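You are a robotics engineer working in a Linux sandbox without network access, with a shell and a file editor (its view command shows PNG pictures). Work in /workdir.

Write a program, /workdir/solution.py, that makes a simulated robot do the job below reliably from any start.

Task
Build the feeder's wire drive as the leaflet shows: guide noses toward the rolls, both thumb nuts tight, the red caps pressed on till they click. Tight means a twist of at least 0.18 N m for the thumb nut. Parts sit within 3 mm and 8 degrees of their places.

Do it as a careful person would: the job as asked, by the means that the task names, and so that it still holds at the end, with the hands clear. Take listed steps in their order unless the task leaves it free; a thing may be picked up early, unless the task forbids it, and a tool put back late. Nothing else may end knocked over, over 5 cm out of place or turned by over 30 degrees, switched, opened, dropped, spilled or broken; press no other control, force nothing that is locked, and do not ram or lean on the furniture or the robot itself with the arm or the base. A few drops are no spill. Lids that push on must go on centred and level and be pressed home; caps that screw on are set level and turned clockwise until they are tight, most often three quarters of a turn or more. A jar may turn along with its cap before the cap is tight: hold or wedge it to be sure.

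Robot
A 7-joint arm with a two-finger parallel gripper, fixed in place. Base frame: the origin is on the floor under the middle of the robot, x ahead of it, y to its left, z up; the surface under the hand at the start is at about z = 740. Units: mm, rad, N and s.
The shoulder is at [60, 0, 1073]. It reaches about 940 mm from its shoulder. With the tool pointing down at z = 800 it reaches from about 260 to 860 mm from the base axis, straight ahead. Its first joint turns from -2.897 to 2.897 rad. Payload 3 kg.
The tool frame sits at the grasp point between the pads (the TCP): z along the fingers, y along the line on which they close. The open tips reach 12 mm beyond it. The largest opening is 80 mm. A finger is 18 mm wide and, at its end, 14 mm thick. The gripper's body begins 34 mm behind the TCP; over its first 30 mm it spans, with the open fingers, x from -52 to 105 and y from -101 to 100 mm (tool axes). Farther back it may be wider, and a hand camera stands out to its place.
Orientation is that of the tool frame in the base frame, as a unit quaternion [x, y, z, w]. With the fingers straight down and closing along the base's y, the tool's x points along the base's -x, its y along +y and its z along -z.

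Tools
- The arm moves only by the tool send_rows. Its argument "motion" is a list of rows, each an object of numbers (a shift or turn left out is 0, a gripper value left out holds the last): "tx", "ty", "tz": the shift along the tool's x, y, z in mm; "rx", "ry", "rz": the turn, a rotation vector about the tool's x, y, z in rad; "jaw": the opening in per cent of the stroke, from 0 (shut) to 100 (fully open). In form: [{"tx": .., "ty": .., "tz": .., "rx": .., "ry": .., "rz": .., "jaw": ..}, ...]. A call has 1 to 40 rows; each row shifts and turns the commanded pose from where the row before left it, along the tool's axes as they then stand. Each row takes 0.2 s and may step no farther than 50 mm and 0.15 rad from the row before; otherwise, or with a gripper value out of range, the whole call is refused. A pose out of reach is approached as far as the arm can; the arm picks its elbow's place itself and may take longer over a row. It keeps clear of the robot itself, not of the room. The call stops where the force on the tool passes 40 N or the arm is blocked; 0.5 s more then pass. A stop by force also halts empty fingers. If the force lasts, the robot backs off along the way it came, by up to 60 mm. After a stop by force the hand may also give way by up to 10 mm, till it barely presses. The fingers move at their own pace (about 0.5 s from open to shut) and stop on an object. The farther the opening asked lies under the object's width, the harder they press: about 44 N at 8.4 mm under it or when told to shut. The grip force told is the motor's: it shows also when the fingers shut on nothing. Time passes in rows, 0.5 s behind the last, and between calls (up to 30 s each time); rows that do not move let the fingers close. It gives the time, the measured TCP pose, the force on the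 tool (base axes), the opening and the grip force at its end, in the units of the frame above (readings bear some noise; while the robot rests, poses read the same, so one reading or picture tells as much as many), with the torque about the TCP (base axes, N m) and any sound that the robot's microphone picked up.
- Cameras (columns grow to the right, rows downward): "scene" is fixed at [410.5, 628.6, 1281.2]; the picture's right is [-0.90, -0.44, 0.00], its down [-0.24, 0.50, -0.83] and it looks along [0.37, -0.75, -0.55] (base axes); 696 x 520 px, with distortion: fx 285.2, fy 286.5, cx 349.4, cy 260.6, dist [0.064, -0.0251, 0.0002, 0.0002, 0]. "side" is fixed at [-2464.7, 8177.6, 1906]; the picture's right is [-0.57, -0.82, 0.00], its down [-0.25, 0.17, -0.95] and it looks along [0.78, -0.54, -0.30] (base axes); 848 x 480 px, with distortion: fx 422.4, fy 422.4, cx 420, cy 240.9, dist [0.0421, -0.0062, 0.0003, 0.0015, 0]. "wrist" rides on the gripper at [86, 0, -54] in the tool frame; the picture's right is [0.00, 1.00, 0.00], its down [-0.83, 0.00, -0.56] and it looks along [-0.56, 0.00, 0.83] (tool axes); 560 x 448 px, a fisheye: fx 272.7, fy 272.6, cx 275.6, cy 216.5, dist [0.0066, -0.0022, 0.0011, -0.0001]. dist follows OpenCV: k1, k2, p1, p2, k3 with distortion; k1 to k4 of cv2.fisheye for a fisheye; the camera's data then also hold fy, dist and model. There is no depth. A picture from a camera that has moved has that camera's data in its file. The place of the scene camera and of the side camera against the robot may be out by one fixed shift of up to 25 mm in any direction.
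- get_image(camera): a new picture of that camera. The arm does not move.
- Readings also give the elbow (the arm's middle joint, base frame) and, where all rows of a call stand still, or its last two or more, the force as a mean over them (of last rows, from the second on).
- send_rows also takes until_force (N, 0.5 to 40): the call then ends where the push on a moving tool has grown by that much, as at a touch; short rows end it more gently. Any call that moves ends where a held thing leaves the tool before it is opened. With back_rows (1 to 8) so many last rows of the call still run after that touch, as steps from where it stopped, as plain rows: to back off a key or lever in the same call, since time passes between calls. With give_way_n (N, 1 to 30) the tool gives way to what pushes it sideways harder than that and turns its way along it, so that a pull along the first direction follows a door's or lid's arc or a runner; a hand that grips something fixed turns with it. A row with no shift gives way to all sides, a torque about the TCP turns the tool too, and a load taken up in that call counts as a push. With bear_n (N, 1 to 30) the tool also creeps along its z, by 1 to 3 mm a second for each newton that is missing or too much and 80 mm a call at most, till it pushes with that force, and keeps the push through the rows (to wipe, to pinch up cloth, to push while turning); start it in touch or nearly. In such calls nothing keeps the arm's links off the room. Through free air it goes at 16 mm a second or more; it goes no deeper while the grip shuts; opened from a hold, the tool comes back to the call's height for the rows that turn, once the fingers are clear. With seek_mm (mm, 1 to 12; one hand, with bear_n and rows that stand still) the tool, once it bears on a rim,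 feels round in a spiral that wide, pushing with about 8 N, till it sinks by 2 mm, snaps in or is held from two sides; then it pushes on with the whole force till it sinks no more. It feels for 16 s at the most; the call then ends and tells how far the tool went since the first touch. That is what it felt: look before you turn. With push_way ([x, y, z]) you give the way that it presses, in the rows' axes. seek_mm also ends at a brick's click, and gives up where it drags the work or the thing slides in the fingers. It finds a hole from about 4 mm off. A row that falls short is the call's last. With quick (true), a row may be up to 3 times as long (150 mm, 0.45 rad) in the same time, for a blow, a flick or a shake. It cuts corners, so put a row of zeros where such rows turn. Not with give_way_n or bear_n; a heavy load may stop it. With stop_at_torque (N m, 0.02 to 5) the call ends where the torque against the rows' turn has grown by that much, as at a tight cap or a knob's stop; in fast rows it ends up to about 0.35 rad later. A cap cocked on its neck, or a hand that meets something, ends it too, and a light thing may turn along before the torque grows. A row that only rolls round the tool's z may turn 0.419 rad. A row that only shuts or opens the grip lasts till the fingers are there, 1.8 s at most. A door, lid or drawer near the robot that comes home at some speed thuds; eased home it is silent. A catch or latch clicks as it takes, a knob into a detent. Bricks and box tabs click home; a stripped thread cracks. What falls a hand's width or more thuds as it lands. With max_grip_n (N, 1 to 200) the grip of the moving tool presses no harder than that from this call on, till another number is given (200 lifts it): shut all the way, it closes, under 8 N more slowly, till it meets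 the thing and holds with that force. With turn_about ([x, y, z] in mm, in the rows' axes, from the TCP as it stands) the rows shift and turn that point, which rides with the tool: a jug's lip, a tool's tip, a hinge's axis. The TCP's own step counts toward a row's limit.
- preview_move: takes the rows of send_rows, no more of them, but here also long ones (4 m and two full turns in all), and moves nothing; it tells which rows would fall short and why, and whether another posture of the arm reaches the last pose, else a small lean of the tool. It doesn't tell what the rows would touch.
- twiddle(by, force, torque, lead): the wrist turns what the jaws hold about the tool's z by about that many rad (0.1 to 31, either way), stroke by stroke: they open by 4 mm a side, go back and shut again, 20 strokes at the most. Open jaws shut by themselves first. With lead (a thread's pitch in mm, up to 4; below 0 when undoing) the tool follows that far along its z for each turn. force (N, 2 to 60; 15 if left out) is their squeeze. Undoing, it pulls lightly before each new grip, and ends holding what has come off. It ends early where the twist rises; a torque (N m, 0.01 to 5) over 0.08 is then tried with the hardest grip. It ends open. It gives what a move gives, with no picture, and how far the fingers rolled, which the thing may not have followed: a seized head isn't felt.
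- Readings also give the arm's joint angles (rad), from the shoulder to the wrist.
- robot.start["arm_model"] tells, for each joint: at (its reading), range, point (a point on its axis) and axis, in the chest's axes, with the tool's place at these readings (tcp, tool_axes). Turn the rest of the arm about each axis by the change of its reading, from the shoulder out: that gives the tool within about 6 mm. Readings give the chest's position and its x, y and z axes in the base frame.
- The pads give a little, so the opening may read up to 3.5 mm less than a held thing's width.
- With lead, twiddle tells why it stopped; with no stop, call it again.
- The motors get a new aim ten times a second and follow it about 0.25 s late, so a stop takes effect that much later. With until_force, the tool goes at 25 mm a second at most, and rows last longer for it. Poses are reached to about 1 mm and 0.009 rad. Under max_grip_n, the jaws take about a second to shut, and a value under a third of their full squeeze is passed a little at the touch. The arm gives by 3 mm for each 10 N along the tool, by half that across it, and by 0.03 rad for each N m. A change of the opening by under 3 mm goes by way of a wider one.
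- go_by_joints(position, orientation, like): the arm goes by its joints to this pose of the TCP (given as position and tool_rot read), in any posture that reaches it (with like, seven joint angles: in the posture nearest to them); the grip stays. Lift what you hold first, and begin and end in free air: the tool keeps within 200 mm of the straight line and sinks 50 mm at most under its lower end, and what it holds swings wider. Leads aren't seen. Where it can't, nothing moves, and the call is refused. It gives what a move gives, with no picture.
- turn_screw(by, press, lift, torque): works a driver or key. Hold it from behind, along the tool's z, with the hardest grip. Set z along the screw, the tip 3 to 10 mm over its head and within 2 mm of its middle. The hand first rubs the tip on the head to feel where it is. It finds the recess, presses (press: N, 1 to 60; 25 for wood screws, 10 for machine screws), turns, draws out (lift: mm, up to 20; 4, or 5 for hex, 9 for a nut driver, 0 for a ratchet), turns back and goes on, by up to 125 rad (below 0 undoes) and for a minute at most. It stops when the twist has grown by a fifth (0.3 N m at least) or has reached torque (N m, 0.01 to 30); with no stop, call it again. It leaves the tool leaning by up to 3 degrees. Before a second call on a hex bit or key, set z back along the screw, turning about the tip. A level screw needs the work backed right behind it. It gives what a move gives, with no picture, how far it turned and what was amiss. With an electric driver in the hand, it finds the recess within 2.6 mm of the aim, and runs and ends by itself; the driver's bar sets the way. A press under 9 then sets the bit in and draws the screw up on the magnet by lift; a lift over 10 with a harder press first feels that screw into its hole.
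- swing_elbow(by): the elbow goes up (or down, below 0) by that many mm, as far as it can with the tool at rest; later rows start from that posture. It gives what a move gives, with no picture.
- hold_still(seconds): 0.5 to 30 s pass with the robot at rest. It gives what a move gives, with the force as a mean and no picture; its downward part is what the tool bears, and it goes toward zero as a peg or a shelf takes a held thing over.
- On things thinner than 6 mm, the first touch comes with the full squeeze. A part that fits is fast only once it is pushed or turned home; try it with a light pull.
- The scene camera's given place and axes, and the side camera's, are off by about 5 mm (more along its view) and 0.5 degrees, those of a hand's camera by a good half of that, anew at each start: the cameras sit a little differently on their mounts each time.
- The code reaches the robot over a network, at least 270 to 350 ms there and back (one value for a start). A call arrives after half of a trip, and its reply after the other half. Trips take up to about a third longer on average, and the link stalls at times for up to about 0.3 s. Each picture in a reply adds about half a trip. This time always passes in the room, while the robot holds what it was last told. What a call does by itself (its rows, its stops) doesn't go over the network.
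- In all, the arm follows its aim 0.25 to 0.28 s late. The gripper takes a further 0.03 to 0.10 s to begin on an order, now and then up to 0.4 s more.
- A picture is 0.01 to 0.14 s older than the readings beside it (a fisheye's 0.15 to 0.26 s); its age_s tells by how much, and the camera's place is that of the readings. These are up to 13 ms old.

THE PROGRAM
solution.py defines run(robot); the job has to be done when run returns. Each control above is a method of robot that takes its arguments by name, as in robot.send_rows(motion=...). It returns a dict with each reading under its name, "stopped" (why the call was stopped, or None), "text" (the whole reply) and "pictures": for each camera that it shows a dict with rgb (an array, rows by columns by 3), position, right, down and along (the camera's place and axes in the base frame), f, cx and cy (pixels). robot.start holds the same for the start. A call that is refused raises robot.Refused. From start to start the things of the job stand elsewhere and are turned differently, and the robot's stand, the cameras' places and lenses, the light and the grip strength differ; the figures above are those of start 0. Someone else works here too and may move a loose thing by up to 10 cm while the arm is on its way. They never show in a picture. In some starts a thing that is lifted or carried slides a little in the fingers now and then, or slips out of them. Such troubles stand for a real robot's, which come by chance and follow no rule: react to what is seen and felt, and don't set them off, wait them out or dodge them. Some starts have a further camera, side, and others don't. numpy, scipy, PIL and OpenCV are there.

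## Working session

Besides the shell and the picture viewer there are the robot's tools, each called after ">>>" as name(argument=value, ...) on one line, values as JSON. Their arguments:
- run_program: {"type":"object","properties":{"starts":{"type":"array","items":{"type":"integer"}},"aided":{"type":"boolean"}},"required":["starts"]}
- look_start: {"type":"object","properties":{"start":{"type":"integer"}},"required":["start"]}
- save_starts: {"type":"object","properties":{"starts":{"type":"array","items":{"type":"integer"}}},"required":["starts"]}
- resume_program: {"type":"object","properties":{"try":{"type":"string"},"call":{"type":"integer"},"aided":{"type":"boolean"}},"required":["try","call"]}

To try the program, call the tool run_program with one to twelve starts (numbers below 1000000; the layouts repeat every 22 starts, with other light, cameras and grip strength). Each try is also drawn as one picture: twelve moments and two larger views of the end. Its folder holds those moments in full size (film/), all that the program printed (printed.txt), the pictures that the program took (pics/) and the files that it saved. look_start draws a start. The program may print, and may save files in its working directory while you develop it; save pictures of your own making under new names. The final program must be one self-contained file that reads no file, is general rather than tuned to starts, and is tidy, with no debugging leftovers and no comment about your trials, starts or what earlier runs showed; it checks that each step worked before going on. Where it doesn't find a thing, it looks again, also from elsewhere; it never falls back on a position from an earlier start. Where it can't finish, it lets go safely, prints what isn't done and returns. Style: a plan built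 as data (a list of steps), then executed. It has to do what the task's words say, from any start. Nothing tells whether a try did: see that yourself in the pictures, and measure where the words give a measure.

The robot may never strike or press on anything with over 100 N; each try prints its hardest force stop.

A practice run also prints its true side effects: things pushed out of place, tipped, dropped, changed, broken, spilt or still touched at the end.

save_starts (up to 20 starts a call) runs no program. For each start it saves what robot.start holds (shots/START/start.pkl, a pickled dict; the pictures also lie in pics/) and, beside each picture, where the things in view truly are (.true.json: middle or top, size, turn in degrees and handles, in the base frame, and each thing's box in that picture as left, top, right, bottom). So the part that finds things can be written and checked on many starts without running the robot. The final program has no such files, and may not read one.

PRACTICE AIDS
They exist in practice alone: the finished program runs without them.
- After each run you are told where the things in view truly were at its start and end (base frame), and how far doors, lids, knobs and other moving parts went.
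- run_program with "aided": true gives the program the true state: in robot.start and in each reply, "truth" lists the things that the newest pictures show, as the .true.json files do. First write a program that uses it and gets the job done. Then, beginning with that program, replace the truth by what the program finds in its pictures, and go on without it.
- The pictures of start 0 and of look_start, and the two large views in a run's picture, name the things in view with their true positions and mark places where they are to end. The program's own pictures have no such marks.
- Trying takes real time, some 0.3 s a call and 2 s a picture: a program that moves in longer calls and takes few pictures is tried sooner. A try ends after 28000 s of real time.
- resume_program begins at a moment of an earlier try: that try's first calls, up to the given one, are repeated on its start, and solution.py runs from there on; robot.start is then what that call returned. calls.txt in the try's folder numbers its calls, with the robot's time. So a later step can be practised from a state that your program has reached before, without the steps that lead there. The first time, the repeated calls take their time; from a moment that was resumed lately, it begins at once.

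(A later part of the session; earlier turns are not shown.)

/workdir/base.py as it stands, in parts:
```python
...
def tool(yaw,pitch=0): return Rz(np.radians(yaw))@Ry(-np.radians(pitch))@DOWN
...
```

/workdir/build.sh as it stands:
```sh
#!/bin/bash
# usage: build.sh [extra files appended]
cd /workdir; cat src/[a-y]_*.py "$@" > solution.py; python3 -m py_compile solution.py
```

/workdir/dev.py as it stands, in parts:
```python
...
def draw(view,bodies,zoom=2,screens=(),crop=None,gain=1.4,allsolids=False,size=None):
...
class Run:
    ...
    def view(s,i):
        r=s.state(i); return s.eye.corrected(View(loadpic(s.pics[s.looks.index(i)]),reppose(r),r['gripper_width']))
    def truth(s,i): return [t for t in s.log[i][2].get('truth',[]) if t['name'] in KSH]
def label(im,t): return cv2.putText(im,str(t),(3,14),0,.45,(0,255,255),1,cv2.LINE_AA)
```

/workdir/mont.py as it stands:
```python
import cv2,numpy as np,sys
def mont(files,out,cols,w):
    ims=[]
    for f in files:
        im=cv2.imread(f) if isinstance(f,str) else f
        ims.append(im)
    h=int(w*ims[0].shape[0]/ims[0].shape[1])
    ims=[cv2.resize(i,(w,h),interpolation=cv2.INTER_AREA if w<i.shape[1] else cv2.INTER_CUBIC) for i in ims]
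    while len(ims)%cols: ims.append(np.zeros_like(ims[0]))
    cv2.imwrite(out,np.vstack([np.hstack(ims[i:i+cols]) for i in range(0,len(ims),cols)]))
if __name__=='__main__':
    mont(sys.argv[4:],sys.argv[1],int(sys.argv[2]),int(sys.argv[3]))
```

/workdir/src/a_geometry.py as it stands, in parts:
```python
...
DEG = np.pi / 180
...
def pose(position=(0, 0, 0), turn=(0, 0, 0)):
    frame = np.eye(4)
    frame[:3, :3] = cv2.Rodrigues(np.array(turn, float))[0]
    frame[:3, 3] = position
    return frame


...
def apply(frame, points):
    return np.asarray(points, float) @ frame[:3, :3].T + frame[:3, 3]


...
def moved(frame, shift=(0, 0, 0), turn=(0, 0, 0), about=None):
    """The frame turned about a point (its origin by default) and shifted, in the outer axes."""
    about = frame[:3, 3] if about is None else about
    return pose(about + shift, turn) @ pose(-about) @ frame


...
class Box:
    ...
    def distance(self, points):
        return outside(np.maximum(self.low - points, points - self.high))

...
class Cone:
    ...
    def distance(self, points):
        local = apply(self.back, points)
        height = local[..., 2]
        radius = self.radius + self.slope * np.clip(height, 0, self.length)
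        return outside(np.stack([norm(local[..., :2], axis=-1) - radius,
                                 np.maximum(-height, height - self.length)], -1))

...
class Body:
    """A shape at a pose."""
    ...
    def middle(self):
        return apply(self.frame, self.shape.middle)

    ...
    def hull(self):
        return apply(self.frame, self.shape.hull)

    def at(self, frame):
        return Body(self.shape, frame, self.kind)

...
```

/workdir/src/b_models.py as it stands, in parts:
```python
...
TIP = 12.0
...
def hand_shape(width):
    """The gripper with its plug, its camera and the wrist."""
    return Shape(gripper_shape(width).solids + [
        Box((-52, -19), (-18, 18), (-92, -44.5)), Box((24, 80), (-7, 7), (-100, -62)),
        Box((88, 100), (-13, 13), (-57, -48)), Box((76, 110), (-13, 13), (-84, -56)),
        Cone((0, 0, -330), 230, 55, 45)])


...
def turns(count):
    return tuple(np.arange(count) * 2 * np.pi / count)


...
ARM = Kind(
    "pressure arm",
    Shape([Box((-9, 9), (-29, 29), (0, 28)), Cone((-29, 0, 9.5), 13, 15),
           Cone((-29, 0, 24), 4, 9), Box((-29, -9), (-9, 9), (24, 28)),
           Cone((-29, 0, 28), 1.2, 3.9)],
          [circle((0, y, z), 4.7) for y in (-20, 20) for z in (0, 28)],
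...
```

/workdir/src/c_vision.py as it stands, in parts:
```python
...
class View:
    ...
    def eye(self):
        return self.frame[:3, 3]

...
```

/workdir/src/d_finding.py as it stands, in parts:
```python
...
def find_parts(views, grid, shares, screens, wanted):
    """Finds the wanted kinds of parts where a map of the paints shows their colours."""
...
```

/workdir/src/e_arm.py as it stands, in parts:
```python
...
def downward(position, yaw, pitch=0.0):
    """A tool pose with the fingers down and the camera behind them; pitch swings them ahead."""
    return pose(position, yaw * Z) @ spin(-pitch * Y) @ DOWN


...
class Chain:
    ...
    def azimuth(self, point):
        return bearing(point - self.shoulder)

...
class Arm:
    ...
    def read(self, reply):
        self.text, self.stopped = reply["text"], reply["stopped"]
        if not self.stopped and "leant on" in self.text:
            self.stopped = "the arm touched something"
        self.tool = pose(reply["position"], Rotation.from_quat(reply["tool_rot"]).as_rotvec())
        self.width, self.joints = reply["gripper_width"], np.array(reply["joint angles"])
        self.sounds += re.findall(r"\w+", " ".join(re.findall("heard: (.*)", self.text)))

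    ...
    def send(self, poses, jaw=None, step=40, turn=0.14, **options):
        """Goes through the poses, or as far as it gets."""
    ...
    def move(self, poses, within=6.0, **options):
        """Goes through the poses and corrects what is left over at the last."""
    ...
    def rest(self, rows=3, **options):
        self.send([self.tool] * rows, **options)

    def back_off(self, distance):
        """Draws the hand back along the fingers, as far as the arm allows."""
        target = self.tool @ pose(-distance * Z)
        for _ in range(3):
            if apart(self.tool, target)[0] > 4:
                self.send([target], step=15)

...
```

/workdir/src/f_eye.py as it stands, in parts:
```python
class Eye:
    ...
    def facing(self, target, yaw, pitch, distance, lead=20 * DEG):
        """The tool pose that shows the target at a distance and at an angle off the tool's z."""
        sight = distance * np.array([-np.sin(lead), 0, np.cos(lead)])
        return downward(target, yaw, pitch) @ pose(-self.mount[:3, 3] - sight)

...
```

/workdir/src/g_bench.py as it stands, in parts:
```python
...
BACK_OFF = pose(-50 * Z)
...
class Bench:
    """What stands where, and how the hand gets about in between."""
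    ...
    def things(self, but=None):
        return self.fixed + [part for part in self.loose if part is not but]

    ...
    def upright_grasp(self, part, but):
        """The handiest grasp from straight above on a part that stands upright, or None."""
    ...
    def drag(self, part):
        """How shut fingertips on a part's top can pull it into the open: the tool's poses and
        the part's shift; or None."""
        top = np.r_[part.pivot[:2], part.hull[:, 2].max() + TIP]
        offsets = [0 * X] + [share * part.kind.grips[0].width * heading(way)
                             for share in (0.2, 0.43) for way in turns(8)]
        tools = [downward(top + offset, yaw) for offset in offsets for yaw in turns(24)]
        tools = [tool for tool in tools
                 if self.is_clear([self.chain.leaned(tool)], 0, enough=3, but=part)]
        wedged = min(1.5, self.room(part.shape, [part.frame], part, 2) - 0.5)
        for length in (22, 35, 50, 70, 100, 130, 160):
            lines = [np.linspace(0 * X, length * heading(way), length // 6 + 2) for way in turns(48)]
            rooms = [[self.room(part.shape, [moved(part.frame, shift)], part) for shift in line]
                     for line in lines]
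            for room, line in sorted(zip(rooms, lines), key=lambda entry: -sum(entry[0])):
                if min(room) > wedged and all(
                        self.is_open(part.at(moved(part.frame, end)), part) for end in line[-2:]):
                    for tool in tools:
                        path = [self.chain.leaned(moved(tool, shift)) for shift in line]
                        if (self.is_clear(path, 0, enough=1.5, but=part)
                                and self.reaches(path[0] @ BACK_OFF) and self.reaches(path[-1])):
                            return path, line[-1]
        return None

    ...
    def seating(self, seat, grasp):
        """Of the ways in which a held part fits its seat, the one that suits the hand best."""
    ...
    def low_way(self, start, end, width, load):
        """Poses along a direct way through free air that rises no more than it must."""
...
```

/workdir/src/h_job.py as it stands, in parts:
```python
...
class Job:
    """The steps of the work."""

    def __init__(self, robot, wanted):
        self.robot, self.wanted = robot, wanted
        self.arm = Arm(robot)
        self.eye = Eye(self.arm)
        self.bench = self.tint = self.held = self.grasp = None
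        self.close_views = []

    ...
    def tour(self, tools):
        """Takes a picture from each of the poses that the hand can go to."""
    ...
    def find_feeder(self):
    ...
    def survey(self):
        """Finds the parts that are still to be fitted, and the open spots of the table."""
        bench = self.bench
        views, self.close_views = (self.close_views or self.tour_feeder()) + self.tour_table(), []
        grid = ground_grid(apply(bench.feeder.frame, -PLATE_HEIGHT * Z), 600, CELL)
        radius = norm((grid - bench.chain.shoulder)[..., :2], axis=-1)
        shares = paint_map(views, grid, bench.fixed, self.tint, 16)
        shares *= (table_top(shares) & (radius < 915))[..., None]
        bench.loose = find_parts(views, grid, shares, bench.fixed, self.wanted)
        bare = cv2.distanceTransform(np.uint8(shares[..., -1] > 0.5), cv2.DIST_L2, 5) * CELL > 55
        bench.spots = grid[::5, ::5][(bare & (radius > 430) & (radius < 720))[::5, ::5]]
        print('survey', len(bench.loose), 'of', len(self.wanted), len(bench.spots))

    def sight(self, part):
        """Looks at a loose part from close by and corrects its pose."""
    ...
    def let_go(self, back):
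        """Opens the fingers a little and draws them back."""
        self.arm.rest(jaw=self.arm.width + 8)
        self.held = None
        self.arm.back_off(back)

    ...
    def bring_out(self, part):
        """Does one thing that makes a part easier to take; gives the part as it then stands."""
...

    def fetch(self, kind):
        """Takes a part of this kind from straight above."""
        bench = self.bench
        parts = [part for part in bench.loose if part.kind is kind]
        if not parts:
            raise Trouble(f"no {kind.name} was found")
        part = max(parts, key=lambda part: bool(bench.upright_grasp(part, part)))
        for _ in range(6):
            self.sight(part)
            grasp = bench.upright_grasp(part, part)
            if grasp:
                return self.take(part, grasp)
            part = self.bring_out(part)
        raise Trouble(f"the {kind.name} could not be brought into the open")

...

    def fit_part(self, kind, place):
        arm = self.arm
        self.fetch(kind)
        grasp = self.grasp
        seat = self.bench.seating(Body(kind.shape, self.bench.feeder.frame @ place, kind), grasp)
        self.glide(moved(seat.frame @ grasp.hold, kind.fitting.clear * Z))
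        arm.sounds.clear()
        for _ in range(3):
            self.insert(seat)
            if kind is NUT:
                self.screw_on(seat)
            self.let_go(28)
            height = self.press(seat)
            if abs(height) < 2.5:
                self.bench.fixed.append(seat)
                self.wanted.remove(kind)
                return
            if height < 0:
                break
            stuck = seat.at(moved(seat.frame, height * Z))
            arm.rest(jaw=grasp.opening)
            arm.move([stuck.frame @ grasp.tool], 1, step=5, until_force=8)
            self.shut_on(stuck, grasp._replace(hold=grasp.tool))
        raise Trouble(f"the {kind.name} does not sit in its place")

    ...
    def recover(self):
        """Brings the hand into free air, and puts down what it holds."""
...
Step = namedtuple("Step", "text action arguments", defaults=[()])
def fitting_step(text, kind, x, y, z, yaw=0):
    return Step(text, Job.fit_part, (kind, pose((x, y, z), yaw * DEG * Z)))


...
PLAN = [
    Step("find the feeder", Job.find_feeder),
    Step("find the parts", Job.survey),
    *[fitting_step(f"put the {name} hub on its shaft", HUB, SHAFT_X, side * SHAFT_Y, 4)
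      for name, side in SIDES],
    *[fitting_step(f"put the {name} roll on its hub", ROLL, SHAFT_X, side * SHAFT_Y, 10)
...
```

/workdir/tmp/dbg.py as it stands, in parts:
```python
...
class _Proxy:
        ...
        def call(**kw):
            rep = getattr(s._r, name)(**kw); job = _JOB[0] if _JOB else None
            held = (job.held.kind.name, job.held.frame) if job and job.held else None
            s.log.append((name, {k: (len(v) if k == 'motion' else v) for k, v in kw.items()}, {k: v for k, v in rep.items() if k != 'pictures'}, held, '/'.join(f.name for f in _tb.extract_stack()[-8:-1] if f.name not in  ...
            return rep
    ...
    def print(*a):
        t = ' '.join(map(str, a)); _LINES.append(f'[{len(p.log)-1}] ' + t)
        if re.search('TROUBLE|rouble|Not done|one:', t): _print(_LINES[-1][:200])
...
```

>>> run_program(starts=[3,4,15,17], aided=true)

```text
start 3: the program ran to its end; ended at 1284 s after 446 calls; force stops 0; side effects: none; picture: runs/023_start3/film.png
truly, at the start (base frame, mm): drive roll middle [622.0, 386.0, 747.0], turned -119.0 degrees; end guide middle [783.0, -125.0, 753.0], turned 90.0 degrees; pressure arm middle [543.0, 12.0, 754.0], turned -34.0 degrees; roll hub middle [578.0, 109.0, 750.0], turned -165.0 degrees; drive roll middle [822.0, 271.0, 747.0], turned 120.0 degrees; end guide middle [836.0, 5.0, 753.0], turned -106.0 degrees; pressure arm middle [544.0, -102.0, 754.0], turned -87.0 degrees; twin guide middle [837.0, -289.0, 753.0], turned -169.0 degrees; thumb nut middle [727.0, 298.0, 752.0], turned -115.0 degrees; keeper cap middle [719.0, 215.0, 749.0], turned 61.0 degrees; thumb nut middle [593.0, 263.0, 752.0], turned 133.0 degrees; keeper cap middle [853.0, -92.0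, 749.0], turned -98.0 degrees
truly, at the end (base frame, mm): drive roll middle [669.0, 15.0, 819.0], turned -149.0 degrees; end guide middle [691.0, -21.0, 815.0], turned 90.0 degrees; pressure arm middle [718.0, 86.0, 816.0], turned -89.0 degrees; roll hub middle [669.0, 15.0, 816.0], turned -90.0 degrees; drive roll middle [670.0, 87.0, 819.0], turned 105.0 degrees; end guide middle [690.0, 121.0, 815.0], turned -90.0 degrees; pressure arm middle [718.0, 14.0, 816.0], turned -90.0 degrees; twin guide middle [690.0, 51.0, 815.0], turned -90.0 degrees; thumb nut middle [669.0, 86.0, 838.0], turned -139.0 degrees; keeper cap middle [735.0, -6.0, 840.0], turned 28.0 degrees; thumb nut middle [669.0, 14.0, 838.0], turned 77.0 degrees; keeper cap middle [735.0, 106.0, 840.0], turned -68.0 degrees; leaflet middle [1015.0, 111.0, 873.0], turned -89.0 degrees
[109] TROUBLE the fingers missed the drive roll 50.2

start 4: the program ran to its end; ended at 1130 s after 342 calls; force stops 0; side effects: none; picture: runs/023_start4/film.png
truly, at the start (base frame, mm): roll hub middle [568.0, 336.0, 750.0], turned -32.0 degrees; drive roll middle [728.0, -67.0, 747.0], turned -161.0 degrees; pressure arm middle [636.0, -114.0, 754.0], turned 51.0 degrees; roll hub middle [526.0, -29.0, 750.0], turned 82.0 degrees; drive roll middle [472.0, 181.0, 747.0], turned -27.0 degrees; end guide middle [793.0, -72.0, 753.0], turned 1.0 degrees; pressure arm middle [537.0, -176.0, 754.0], turned -48.0 degrees; twin guide middle [464.0, -232.0, 753.0], turned -63.0 degrees; thumb nut middle [691.0, 315.0, 752.0], turned -96.0 degrees; keeper cap middle [792.0, 149.0, 749.0], turned 58.0 degrees; thumb nut middle [780.0, 312.0, 752.0], turned -58.0 degrees; keeper cap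 middle [473.0, 30.0, 749.0], turned -175.0 degrees
truly, at the end (base frame, mm): drive roll middle [620.0, 135.0, 819.0], turned -116.0 degrees; end guide middle [721.0, 109.0, 753.0], turned 97.0 degrees; pressure arm middle [636.0, -114.0, 754.0], turned 51.0 degrees; drive roll middle [620.0, 64.0, 819.0], turned -27.0 degrees; end guide middle [640.0, 29.0, 815.0], turned 90.0 degrees; pressure arm middle [537.0, -176.0, 754.0], turned -48.0 degrees; twin guide middle [640.0, 101.0, 815.0], turned 90.0 degrees; thumb nut middle [619.0, 64.0, 838.0], turned -136.0 degrees; keeper cap middle [667.0, 361.0, 749.0], turned 58.0 degrees; thumb nut middle [619.0, 136.0, 838.0], turned -92.0 degrees; keeper cap middle [473.0, 30.0, 749.0], turned -175.0 degrees; leaflet middle [957.0, 88.0, 873.0], turned -86.0 degrees
[135] TROUBLE the fingers missed the thumb nut 37.9
[257] TROUBLE the hand has no room at the end guide 80.0
[285] TROUBLE the hand has no room at the end guide 80.0
[313] TROUBLE the hand has no room at the end guide 80.0
[341] TROUBLE the hand has no room at the end guide 80.0
[341] Not done set the left end guide into its pocket

start 15: the program ran to its end; ended at 529 s after 213 calls; force stops 0; side effects: none; picture: runs/023_start15/film.png
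truly, at the start (base frame, mm): roll hub middle [269.0, 837.0, 750.0], turned 10.0 degrees; drive roll middle [423.0, 676.0, 747.0], turned 169.0 degrees; end guide middle [317.0, 459.0, 753.0], turned -31.0 degrees; pressure arm middle [630.0, 365.0, 754.0], turned -1.0 degrees; roll hub middle [280.0, 757.0, 750.0], turned -156.0 degrees; drive roll middle [183.0, 565.0, 747.0], turned -70.0 degrees; end guide middle [507.0, 412.0, 753.0], turned -152.0 degrees; pressure arm middle [658.0, 479.0, 754.0], turned -30.0 degrees; twin guide middle [578.0, 434.0, 753.0], turned -16.0 degrees; thumb nut middle [160.0, 792.0, 752.0], turned -81.0 degrees; keeper cap middle [536.0, 514.0, 749.0], turned 146.0 degrees; thumb nut middle [370.0, 815.0, 752.0], turned -58.0 degrees; keeper cap middle [322.0, 552.0, 749.0], turned -64.0 degrees
truly, at the end (base frame, mm): roll hub middle [342.0, 606.0, 816.0], turned -45.0 degrees; drive roll middle [423.0, 676.0, 747.0], turned 169.0 degrees; end guide middle [317.0, 459.0, 753.0], turned -31.0 degrees; roll hub middle [393.0, 555.0, 816.0], turned -44.0 degrees; drive roll middle [393.0, 555.0, 819.0], turned -86.0 degrees; end guide middle [507.0, 412.0, 753.0], turned -152.0 degrees; twin guide middle [578.0, 434.0, 753.0], turned -16.0 degrees; thumb nut middle [160.0, 792.0, 752.0], turned -81.0 degrees; keeper cap middle [536.0, 514.0, 749.0], turned 146.0 degrees; thumb nut middle [370.0, 815.0, 752.0], turned -58.0 degrees; keeper cap middle [322.0, 552.0, 749.0], turned -64.0 degrees; leaflet middle [568.0, 840.0, 873.0], turned -50.0 degrees
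[104] TROUBLE the hand has no room at the drive roll 80.0
[140] TROUBLE the hand has no room at the drive roll 80.0
[176] TROUBLE the hand has no room at the drive roll 80.0
[212] TROUBLE the hand has no room at the drive roll 80.0
[212] Not done put the left roll on its hub

start 17: the program ran to its end; ended at 1080 s after 344 calls; force stops 0; side effects: none; picture: runs/023_start17/film.png
truly, at the start (base frame, mm): roll hub middle [284.0, 788.0, 750.0], turned 63.0 degrees; drive roll middle [468.0, 637.0, 747.0], turned 129.0 degrees; end guide middle [616.0, 325.0, 753.0], turned -112.0 degrees; pressure arm middle [432.0, 328.0, 754.0], turned 124.0 degrees; roll hub middle [204.0, 525.0, 750.0], turned 59.0 degrees; drive roll middle [365.0, 501.0, 747.0], turned 173.0 degrees; end guide middle [653.0, 434.0, 753.0], turned -112.0 degrees; pressure arm middle [390.0, 252.0, 754.0], turned -60.0 degrees; twin guide middle [605.0, 537.0, 753.0], turned 40.0 degrees; thumb nut middle [386.0, 431.0, 752.0], turned -104.0 degrees; keeper cap middle [594.0, 374.0, 749.0], turned -87.0 degrees; thumb nut middle [218.0, 709.0, 752.0], turned -178.0 degrees; keeper cap middle [279.0, 409.0, 749.0], turned -163.0 degrees
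truly, at the end (base frame, mm): roll hub middle [378.0, 570.0, 816.0], turned 44.0 degrees; drive roll middle [378.0, 570.0, 819.0], turned 116.0 degrees; end guide middle [468.0, 508.0, 815.0], turned 135.0 degrees; pressure arm middle [463.0, 552.0, 816.0], turned -44.0 degrees; drive roll middle [428.0, 520.0, 819.0], turned -172.0 degrees; end guide middle [368.0, 609.0, 815.0], turned -45.0 degrees; pressure arm middle [411.0, 603.0, 816.0], turned -45.0 degrees; twin guide middle [417.0, 559.0, 815.0], turned 136.0 degrees; thumb nut middle [428.0, 519.0, 838.0], turned -99.0 degrees; keeper cap middle [409.0, 630.0, 840.0], turned -58.0 degrees; thumb nut middle [377.0, 570.0, 838.0], turned 140.0 degrees; keeper cap middle [489.0, 551.0, 841.0], turned -124.0 degrees; leaflet middle [688.0, 689.0, 873.0], turned -49.0 degrees
[286] TROUBLE the fingers missed the keeper cap 27.8
```

```bash
cd /workdir; for s in 3 17; do grep -B2 -A5 'drag touch' runs/023_start$s/dbg.txt | cut -c1-120; done; grep -A6 'left end guide' runs/023_start4/dbg.txt | head -8| cut -c1-120;  grep -A4 'left roll' runs/023_start15/dbg.txt | head -5| cut -c1-120; cat runs/023*/dbg.txt | grep -E 'seek|tight|16 \[|22 \[|28 \[' | cut -c1-70 | tr '\n' '|'
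```

```text
[57]  sight 0.68 0.46 roll hub [ 0.4 -0.2]
[57]  bring out 100 None
[62]  drag touch [ 0.6 -0.5  0.3] [17.5 30.3  0. ]
[64]  drag end [-0.7 -1.   0.4] None
[69]  sight 0.83 0.92 roll hub [-1.4 -2.1]
[69]  bring out 2.5527244317941022 [ 0.2 -0.1 -0.5  0.  -0.   0.5]
[71]  pre 0.67 1.00 [ 0.2 -0.1]
[83]  sight 0.84 0.80 roll hub [-0.5  1. ]
[112]  sight 1.04 0.99 drive roll [0.2 0.4]
[112]  bring out 100 None
[115]  drag touch [0.4 0.3 0.2] [ 9.1 33.8  0. ]
[117]  drag end [-0.5 -0.8  1. ] None
[122]  sight 1.04 0.84 drive roll [-1.  -6.1]
[122]  bring out 3.0438949302868745 [ 0.  0. -0. -0. -0.  1.]
[124]  pre 0.87 1.00 [0.  0.7]
[135]  sight 1.05 0.84 drive roll [ 0. -1.]
[237] set the left end guide into its pocket
[241]  sight 0.82 0.90 end guide [-0.5 -0.5]
[241]  bring out 100 None
[245]  sight 0.58 0.99 keeper cap [ 1.2 -0.2]
[247]  pre 0.63 1.00 [-0.2 -0.5]
[257]  sight 0.79 0.90 end guide [0.3 0.3]
[257]  bring out 100 None
--
[100] put the left roll on its hub
[104]  sight 1.10 0.99 drive roll [0.6 0.2]
[104]  bring out 100 None
[104] TROUBLE the hand has no room at the drive roll 80.0
[137] survey 10 of 10 296
[147] screw the right thumb nut tight|[160]  seek [-1.2 -1.   6.2] stopped in row 12: it sank and bears agai|[166]  tight [14.1  2.8] stopped in row 3: the torque grew by the amou|[171] screw the left thumb nut tight|[185]  seek [0.4 1.6 5.9] stopped in row 12: it sank and bears again, |[191]  tight [10.   1.6] stopped in row 3: the torque grew by the amou|[223]  seek [ 1.4  0.7 -0.1] stopped in row 12: it sank and bears agai|[239]  seek [ 1.5 -1.4 -0. ] stopped in row 12: it sank and bears agai|[326]  press 1.8 16 ['snap']|[342]  press 0.8 16 ['snap']|[69]  bring out 2.5527244317941022 [ 0.2 -0.1 -0.5  0.  -0.   0.5]|[157]  seek [ 1.5  0.1 -0.1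] stopped in row 12: it sank and bears agai|[196] screw the right thumb nut tight|[210]  seek [-0.6 -0.3  5.9] stopped in row 12: it sank and bears agai|[216]  tight [0. 1.] stopped in row 2: the torque grew by the amount a|[221] screw the left thumb nut tight|[236]  seek [1.2 0.5 6.1] stopped in row 12: it sank and bears again, |[242]  tight [0.  5.5] stopped in row 3: the torque grew by the amount|[276]  seek [ 0.   0.1 -0.1] stopped in row 12: it sank and bears agai|[330]  seek [ 2.3 -0.8  0.2] stopped in row 12: it sank and bears agai|[413]  press 0.5 16 ['snap']|[444]  press 0.4 16 ['snap']|[101] screw the right thumb nut tight|[113]  seek [1.1 0.5 6.2] stopped in row 12: it sank and bears again, |[119]  tight [10.   5.9] stopped in row 3: the torque grew by the amou|[124] screw the left thumb nut tight|[193]  seek [-0.8 -0.2  5.9] stopped in row 12: it sank and bears agai|[199]  tight [10.   1.9] stopped in row 3: the torque grew by the amou|[232]  seek [0.2 1.1 0. ] stopped in row 12: it sank and bears again, |
```

```bash
cd /workdir && cat > tmp/probe2.py <<'E'

def run(robot):
    job=Job(robot,[]); job.find_feeder(); a=job.arm; F=job.bench.feeder.frame
    for name,yaw,tx,z0,ys in (('plug',np.pi,-42,44.5,(0,10,16,22,30,-10,-16,-22,-30)),('cam',0,94,48,(0,12,18,26,-12,-18,-26)),('brk',0,55,48,(0,12,-12,22))):
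        def T(y,z): return F@downward((38,56,37),yaw)@pose((-tx,-y,z))
        job.tour([moved(T(0,z0),110*Z)]); out=[]
        for y in ys:
            a.move([T(y,z0-10)],0.7,jaw=0); a.send([T(y,z0+16)],step=2.5,until_force=4)
            p=apply(inv(a.tool)@F,(38,56,37)); out.append('%.0f:%.1f%s'%(p[1],p[2],'' if a.stopped else '-'))
            a.move([T(y,z0-10)])
        a.move([moved(T(0,z0),110*Z)]); print(name,*out)
E
./build.sh tmp/probe2.py
```

```text
(no output)
```

>>> run_program(starts=[7], aided=true)

```text
start 7: the program ran to its end; ended at 192 s after 125 calls; force stops 0; side effects: none; picture: runs/024_start7/film.png
truly, at the start (base frame, mm): roll hub middle [517.0, 212.0, 750.0], turned -1.0 degrees; drive roll middle [712.0, 256.0, 747.0], turned 129.0 degrees; end guide middle [575.0, -264.0, 753.0], turned 91.0 degrees; pressure arm middle [573.0, -188.0, 754.0], turned -141.0 degrees; roll hub middle [756.0, 97.0, 750.0], turned 64.0 degrees; drive roll middle [741.0, 25.0, 747.0], turned -97.0 degrees; end guide middle [766.0, -87.0, 753.0], turned -65.0 degrees; pressure arm middle [707.0, -269.0, 754.0], turned -93.0 degrees; twin guide middle [837.0, -143.0, 753.0], turned -90.0 degrees; thumb nut middle [424.0, 183.0, 752.0], turned -132.0 degrees; keeper cap middle [741.0, -206.0, 749.0], turned -149.0 degrees; thumb nut middle [623.0, 332.0, 752.0], turned 23.0 degrees; keeper cap middle [523.0, -273.0, 749.0], turned -4.0 degrees
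truly, at the end (base frame, mm): roll hub middle [517.0, 212.0, 750.0], turned -1.0 degrees; drive roll middle [712.0, 256.0, 747.0], turned 129.0 degrees; end guide middle [575.0, -264.0, 753.0], turned 91.0 degrees; pressure arm middle [573.0, -188.0, 754.0], turned -141.0 degrees; roll hub middle [756.0, 97.0, 750.0], turned 64.0 degrees; drive roll middle [741.0, 25.0, 747.0], turned -97.0 degrees; end guide middle [766.0, -87.0, 753.0], turned -65.0 degrees; pressure arm middle [707.0, -269.0, 754.0], turned -93.0 degrees; twin guide middle [837.0, -143.0, 753.0], turned -90.0 degrees; thumb nut middle [424.0, 183.0, 752.0], turned -132.0 degrees; keeper cap middle [741.0, -206.0, 749.0], turned -149.0 degrees; thumb nut middle [623.0, 332.0, 752.0], turned 23.0 degrees; keeper cap middle [523.0, -273.0, 749.0], turned -4.0 degrees; leaflet middle [972.0, -23.0, 873.0], turned -92.0 degrees
flip [np.float64(0.55), np.float64(0.23)]
feeder [6.46922741e+02 8.44102892e-02 8.02207765e+02] 0.6200300138385274 8
plug 1:-44.3 10:-44.2 16:-44.3 23:-58.6- 30:-59.9- -10:-44.1 -16:-44.1 -21:-61.0- -31:-60.4
cam 0:-48.2 12:-48.2 19:-63.0- 27:-64.5- -12:-48.4 -18:-63.3- -28:-63.7-
brk -1:-63.7- 12:-63.7- -10:-64.7- 22:-65.1-
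```

```bash
cd /workdir && python3 - <<'E'
p='src/b_models.py'; s=open(p).read()
s=s.replace("(-52, -19), (-18, 18)","(-52, -19), (-17, 17)")
open(p,'w').write(s)
p='src/g_bench.py'; s=open(p).read()
s=s.replace("part.hull[:, 2].max() + TIP]","part.hull[:, 2].max()]")
s=s.replace("""        tools = [downward(top + offset, yaw) for offset in offsets for yaw in turns(24)]
""","""        tools = [downward(top + offset, yaw, pitch) @ pose((-8 * np.sign(pitch), 0, -TIP))
                 for pitch in (0, 0.15, -0.15) for offset in offsets[:9 if pitch else None]
                 for yaw in turns(24)]
""")
open(p,'w').write(s)
p='src/h_job.py'; s=open(p).read()
s=s.replace("""    def __init__(self, robot, wanted):
        self.robot, self.wanted = robot, wanted
""","""    def __init__(self, robot, seats):
        self.robot, self.empty_seats = robot, seats
""")
s=s.replace("        bench.loose = find_parts(views, grid, shares, bench.fixed, self.wanted)","        wanted = [seat.kind for seat in self.empty_seats]\n        bench.loose = find_parts(views, grid, shares, bench.fixed, wanted)").replace("len(self.wanted)","len(wanted)")
s=s.replace('''    def fetch(self''','''    def on_feeder(self, place):
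        return place.at(self.bench.feeder.frame @ place.frame)

    def clear_out(self):
        """Brings out the parts that would be hemmed in by the time their turn comes."""
        bench = self.bench
        for part in sorted(bench.loose, key=lambda part: -bench.feeder.distance(part.middle)):
            turn = max(n for n, seat in enumerate(self.empty_seats) if seat.kind is part.kind)
            later = Bench(bench.chain, bench.feeder)
            later.fixed = bench.fixed + list(map(self.on_feeder, self.empty_seats[:turn]))
            for _ in range(4):
                if bench.feeder.distance(part.middle) < 90 and not later.upright_grasp(part, None):
                    self.sight(part)
                    part = self.bring_out(part)

    def fetch(self''')
s=s.replace("""    def fit_part(self, kind, place):
        arm = self.arm
""","""    def fit_part(self, place):
        arm, kind = self.arm, place.kind
""").replace("Body(kind.shape, self.bench.feeder.frame @ place, kind), grasp)","self.on_feeder(place), grasp)").replace("self.wanted.remove(kind)","self.empty_seats.remove(place)")
s=s.replace("(kind, pose((x, y, z), yaw * DEG * Z)))","[Body(kind.shape, pose((x, y, z), yaw * DEG * Z), kind)])")
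s=s.replace('''    Step("find the parts", Job.survey),
''','''    Step("find the parts", Job.survey),
    Step("bring hemmed-in parts into the open", Job.clear_out),
''')
open(p,'w').write(s)
E
cat > tmp/drops.py <<'E'

def run(robot):
    job = Job(robot, [step.arguments[0] for step in PLAN if step.arguments]); a=job.arm
    job.find_feeder(); job.survey(); b=job.bench; rng=np.random.default_rng(int(abs(b.loose[0].middle[1])*10))
    for n,place in enumerate(list(job.empty_seats)):
        k=place.kind
        try:
            if n in (0,2,7,9): job.fit_part(place); continue
            for rep in range(2):
                ps=[p for p in b.loose if p.kind is k and b.upright_grasp(p,p)]
                if not ps: break
                job.fetch(k); seat=b.seating(job.on_feeder(place),job.grasp)
                way=b.low_way(a.tool@BACK_OFF,moved(seat.frame@job.grasp.hold,k.fitting.clear*Z),a.width,job.held)
                rows=a.rows(way+way[-1:]*2,40,.14); i=rng.integers(len(rows)//4,len(rows)); rows[i]['jaw']=(a.width+8)/.8
                a.call('send_rows',motion=rows[:40]); job.held=None; a.rest(5); a.back_off(50)
                job.tour([job.eye.facing(b.feeder.frame[:3,3],a.chain.azimuth(b.feeder.middle),0,300,25*DEG)])
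                tr=robot.log[-1][2]['truth']+robot.get_image(camera='scene')['truth']
                ts=[t for t in tr if t['name']==k.name and all(norm(q.middle-t['centre'])>12 for q in b.things() if q.kind is not None and q.kind.name==k.name)]
                if not ts: print('DROP',k.name,i,len(rows),'unseen'); break
                t=ts[0]; c=np.array(t['centre']); print('DROP',k.name,i,len(rows),apply(inv(b.feeder.frame),c).round(),t['tilt'],t['foot_top_z'])
                q=Body(k.shape,pose([*c[:2],t['foot_top_z'][0]],(t['yaw']+90*(k is ARM))*DEG*Z)@pose(-k.shape.middle*[1,1,0]),k)
                if t['tilt']==0 and t['foot_top_z'][0]<742 and False: b.loose.append(q); continue
                az=a.chain.azimuth(c); job.tour([job.eye.facing(c,az+y*DEG,0,190,25*DEG) for y in (-80,0,80,170)]); print('VIEWS',k.name,c.tolist())
                if t['tilt']==0 and t['foot_top_z'][0]<742: b.loose.append(q)
                else: b.fixed.append(q); break
        except Trouble as e:
            print('oops',e)
            try: job.recover()
            except Trouble as e: print('oops2',e); job.let_go(50)
E
./build.sh tmp/drops.py tmp/dbg.py
```

```text
(no output)
```

>>> run_program(starts=[5,1,14,10], aided=true)

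```text
start 5: the program ran to its end; ended at 432 s after 227 calls; force stops 0; side effects: none; picture: runs/025_start5/film.png
truly, at the start (base frame, mm): roll hub middle [792.0, 30.0, 750.0], turned 94.0 degrees; drive roll middle [461.0, 64.0, 747.0], turned 156.0 degrees; end guide middle [857.0, -238.0, 753.0], turned -20.0 degrees; pressure arm middle [557.0, -26.0, 754.0], turned -167.0 degrees; roll hub middle [594.0, 232.0, 750.0], turned 99.0 degrees; drive roll middle [542.0, 53.0, 747.0], turned 128.0 degrees; end guide middle [606.0, -297.0, 753.0], turned -91.0 degrees; pressure arm middle [704.0, -276.0, 754.0], turned 76.0 degrees; twin guide middle [556.0, -183.0, 753.0], turned -99.0 degrees; thumb nut middle [746.0, 242.0, 752.0], turned -138.0 degrees; keeper cap middle [493.0, -200.0, 749.0], turned -93.0 degrees; thumb nut middle [766.0, 143.0, 752.0], turned -9.0 degrees; keeper cap middle [811.0, -320.0, 749.0], turned -134.0 degrees
truly, at the end (base frame, mm): roll hub middle [620.0, -36.0, 816.0], turned 90.0 degrees; drive roll middle [620.0, -37.0, 819.0], turned 152.0 degrees; end guide middle [857.0, -238.0, 753.0], turned -20.0 degrees; pressure arm middle [557.0, -26.0, 754.0], turned -167.0 degrees; roll hub middle [1016.0, 339.0, 753.0], turned -127.0 degrees; drive roll middle [542.0, 53.0, 747.0], turned 128.0 degrees; end guide middle [639.0, -72.0, 815.0], turned 90.0 degrees; pressure arm middle [668.0, -35.0, 816.0], turned -90.0 degrees; twin guide middle [640.0, 5.0, 815.0], turned -90.0 degrees; thumb nut middle [663.0, 98.0, 818.0], turned -122.0 degrees; keeper cap middle [851.0, -3.0, 749.0], turned 113.0 degrees; thumb nut middle [765.0, 85.0, 754.0], turned 57.0 degrees; keeper cap middle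 [811.0, -320.0, 749.0], turned -134.0 degrees; leaflet middle [958.0, 79.0, 873.0], turned -87.0 degrees

start 1: the program ran to its end; ended at 579 s after 279 calls; force stops 0; side effects: none; picture: runs/025_start1/film.png
truly, at the start (base frame, mm): roll hub middle [491.0, 702.0, 750.0], turned 70.0 degrees; drive roll middle [417.0, 721.0, 747.0], turned -67.0 degrees; end guide middle [786.0, 379.0, 753.0], turned -99.0 degrees; pressure arm middle [696.0, 490.0, 754.0], turned 121.0 degrees; roll hub middle [333.0, 508.0, 750.0], turned 115.0 degrees; drive roll middle [455.0, 403.0, 747.0], turned 142.0 degrees; end guide middle [725.0, 416.0, 753.0], turned -47.0 degrees; pressure arm middle [563.0, 166.0, 754.0], turned -5.0 degrees; twin guide middle [704.0, 304.0, 753.0], turned -159.0 degrees; thumb nut middle [577.0, 566.0, 752.0], turned 61.0 degrees; keeper cap middle [597.0, 297.0, 749.0], turned 58.0 degrees; thumb nut middle [226.0, 663.0, 752.0], turned 62.0 degrees; keeper cap middle [506.0, 281.0, 749.0], turned 151.0 degrees
truly, at the end (base frame, mm): roll hub middle [491.0, 702.0, 750.0], turned 70.0 degrees; drive roll middle [535.0, 412.0, 819.0], turned -80.0 degrees; end guide middle [786.0, 379.0, 753.0], turned -99.0 degrees; pressure arm middle [414.0, 288.0, 754.0], turned -54.0 degrees; roll hub middle [535.0, 413.0, 816.0], turned 135.0 degrees; drive roll middle [455.0, 403.0, 747.0], turned 142.0 degrees; end guide middle [574.0, 402.0, 815.0], turned 135.0 degrees; pressure arm middle [492.0, 424.0, 824.0], turned -79.0 degrees; twin guide middle [704.0, 309.0, 747.0], turned -83.0 degrees; thumb nut middle [558.0, 455.0, 816.0], turned -90.0 degrees; keeper cap middle [588.0, 325.0, 752.0], turned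 -145.0 degrees; thumb nut middle [433.0, 498.0, 814.0], turned 38.0 degrees; keeper cap middle [594.0, 445.0, 841.0], turned 168.0 degrees; leaflet middle [734.0, 674.0, 873.0], turned -46.0 degrees

start 14: the program ran to its end; ended at 368 s after 197 calls; force stops 0; side effects: none; picture: runs/025_start14/film.png
truly, at the start (base frame, mm): roll hub middle [409.0, -271.0, 750.0], turned -84.0 degrees; drive roll middle [683.0, -354.0, 747.0], turned -159.0 degrees; end guide middle [548.0, -508.0, 753.0], turned -56.0 degrees; pressure arm middle [224.0, -546.0, 754.0], turned 172.0 degrees; roll hub middle [647.0, -446.0, 750.0], turned 34.0 degrees; drive roll middle [693.0, -217.0, 747.0], turned 176.0 degrees; end guide middle [249.0, -768.0, 753.0], turned -17.0 degrees; pressure arm middle [265.0, -354.0, 754.0], turned -136.0 degrees; twin guide middle [388.0, -599.0, 753.0], turned -70.0 degrees; thumb nut middle [560.0, -277.0, 752.0], turned -177.0 degrees; keeper cap middle [448.0, -620.0, 749.0], turned 20.0 degrees; thumb nut middle [756.0, -391.0, 752.0], turned -116.0 degrees; keeper cap middle [355.0, -441.0, 749.0], turned -44.0 degrees
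truly, at the end (base frame, mm): roll hub middle [409.0, -271.0, 750.0], turned -84.0 degrees; drive roll middle [414.0, -464.0, 813.0], turned -174.0 degrees; end guide middle [548.0, -508.0, 753.0], turned -56.0 degrees; pressure arm middle [494.0, -428.0, 816.0], turned 51.0 degrees; roll hub middle [623.0, -353.0, 750.0], turned 31.0 degrees; drive roll middle [616.0, -279.0, 747.0], turned 172.0 degrees; end guide middle [403.0, -503.0, 815.0], turned 45.0 degrees; pressure arm middle [447.0, -498.0, 816.0], turned -134.0 degrees; twin guide middle [388.0, -599.0, 753.0], turned -70.0 degrees; thumb nut middle [413.0, -464.0, 844.0], turned 139.0 degrees; keeper cap middle [447.0, -587.0, 749.0], turned -14.0 degrees; thumb nut middle [756.0, -391.0, 752.0], turned -116.0 degrees; leaflet middle [599.0, -727.0, 873.0], turned -140.0 degrees

start 10: the program ran to its end; ended at 548 s after 296 calls; force stops 0; side effects: none; picture: runs/025_start10/film.png
truly, at the start (base frame, mm): roll hub middle [722.0, 461.0, 750.0], turned -64.0 degrees; drive roll middle [777.0, 218.0, 747.0], turned 24.0 degrees; end guide middle [370.0, 45.0, 753.0], turned 140.0 degrees; pressure arm middle [823.0, -232.0, 754.0], turned 15.0 degrees; roll hub middle [436.0, 299.0, 750.0], turned 48.0 degrees; drive roll middle [797.0, 299.0, 747.0], turned 118.0 degrees; end guide middle [831.0, -151.0, 753.0], turned 101.0 degrees; pressure arm middle [626.0, -117.0, 754.0], turned -7.0 degrees; twin guide middle [499.0, 132.0, 753.0], turned -33.0 degrees; thumb nut middle [799.0, 85.0, 752.0], turned 17.0 degrees; keeper cap middle [752.0, -10.0, 749.0], turned -11.0 degrees; thumb nut middle [685.0, 318.0, 752.0], turned 10.0 degrees; keeper cap middle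 [547.0, -128.0, 749.0], turned -78.0 degrees
truly, at the end (base frame, mm): roll hub middle [722.0, 461.0, 750.0], turned -64.0 degrees; drive roll middle [620.0, 65.0, 819.0], turned 68.0 degrees; end guide middle [370.0, 45.0, 753.0], turned 140.0 degrees; pressure arm middle [673.0, 133.0, 840.0], turned -78.0 degrees; roll hub middle [619.0, 65.0, 816.0], turned 0.0 degrees; drive roll middle [797.0, 299.0, 747.0], turned 118.0 degrees; end guide middle [640.0, 29.0, 815.0], turned 90.0 degrees; pressure arm middle [668.0, 65.0, 816.0], turned -90.0 degrees; twin guide middle [556.0, 95.0, 753.0], turned -159.0 degrees; thumb nut middle [781.0, 130.0, 752.0], turned -66.0 degrees; keeper cap middle [752.0, -10.0, 749.0], turned -11.0 degrees; thumb nut middle [650.0, 136.0, 814.0], turned 24.0 degrees; keeper cap middle [685.0, 44.0, 841.0], turned -74.0 degrees; leaflet middle [961.0, 141.0, 873.0], turned -92.0 degrees
```

```bash
cd /workdir; for s in 5 1 14 10; do echo == $s; grep -E 'DROP|oops' runs/025_start$s/dbg.txt | cut -c1-130; done; cat runs/022*/dbg.txt runs/023*/dbg.txt | grep -c ' pre '
```

```text
== 5
[68] DROP roll hub 15 19 [370. 338. -49.] 117 [728.0, 779.0]
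[105] DROP thumb nut 4 16 [118.  85. -48.] 91 [734.0, 773.0]
[136] DROP thumb nut 9 16 [16. 98. 16.] 19 [801.0, 835.0]
[160] DROP twin guide 13 15 [-7.  5. 13.] 45 [791.0, 839.0]
[223] DROP keeper cap 15 16 [204.  -4. -53.] 180 [740.0, 758.0]
== 1
[99] DROP thumb nut 24 34 [ 19. -22.  14.] 91 [801.0, 831.0]
[123] DROP thumb nut 14 20 [-39.  96.  12.] 0 [802.0, 826.0]
[147] DROP twin guide 5 22 [  20. -229.  -55.] 90 [740.0, 754.0]
[197] oops the pressure arm did not go in
[218] DROP pressure arm 13 20 [-49.   2.  22.] 42 [787.0, 861.0]
[242] DROP keeper cap 14 15 [ 38. -55.  39.] 0 [832.0, 850.0]
[264] DROP keeper cap 7 17 [ -51. -136.  -50.] 66 [739.0, 765.0]
== 14
[46] oops the fingers missed the roll hub
[51] oops the roll hub is not where it was
[66] oops the drive roll does not sit in its place
[83] DROP drive roll 7 20 [-26. -35.  12.] 0 [806.0, 820.0]
[107] DROP thumb nut 14 16 [-27. -36.  43.] 0 [832.0, 856.0]
[163] DROP pressure arm 13 19 [ 5. 47. 15.] 180 [802.0, 831.0]
[186] DROP keeper cap 9 25 [ 84. -99. -52.] 0 [740.0, 758.0]
== 10
[85] DROP thumb nut 4 14 [134.  29. -50.] 180 [740.0, 764.0]
[117] DROP thumb nut 3 14 [ 30. 189. -50.] 0 [740.0, 764.0]
[147] DROP thumb nut 10 13 [ 3. 36. 12.] 0 [802.0, 826.0]
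[171] DROP twin guide 19 27 [-91.  -5. -49.] 180 [740.0, 766.0]
[236] DROP pressure arm 39 42 [26. 33. 38.] 6 [822.0, 857.0]
[258] DROP keeper cap 4 16 [ -84. -206.  -53.] 0 [740.0, 758.0]
[288] DROP keeper cap 14 15 [ 38. -56.  39.] 0 [832.0, 850.0]
185
```

```bash
cd /workdir && cat >> dev.py <<'E'
def drop_cases():
    import os
    for name in sorted(glob.glob('/workdir/runs/025*')):
        r=Run(os.path.basename(name)); lines=open(name+'/dbg.txt').read().split('\n')
        for a,l in enumerate(lines):
            if 'VIEWS' not in l: continue
            i0,i1=[int(re.match(r'\[(\d+)',x)[1]) for x in (lines[a-1],l)]; c=np.array(eval(l[l.rindex('['):])); idx=[i for i in r.looks if i0<i<=i1]
            allt=[]
            for i in range(i0-2,i1+1):
                for t in r.truth(i):
                    if not any(u['name']==t['name'] and norm(np.subtract(u['centre'],t['centre']))<8 for u in allt): allt.append(t)
            if not idx: continue
            t=min(allt,key=lambda t:norm(t['centre']-c))
            yield r,[r.view(i) for i in idx],t,[u for u in allt if u is not t]
E
cat > tmp/t.py <<'E'
exec(open('/workdir/dev.py').read())
ims=[]
for n,(r,views,t,others) in enumerate(drop_cases()):
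    for v in (views[0],views[-1]): ims.append(label(draw(v,[],crop=(np.array(t['centre']),45 if 'arm' in t['name'] else 32),size=180,gain=1.6),f"{n} {t['name'][-5:]} {t['tilt']} v{len(views)}"))
mont(ims,'tmp/v.png',8,180)
E
python3 tmp/t.py
```

```text
(no output)
```

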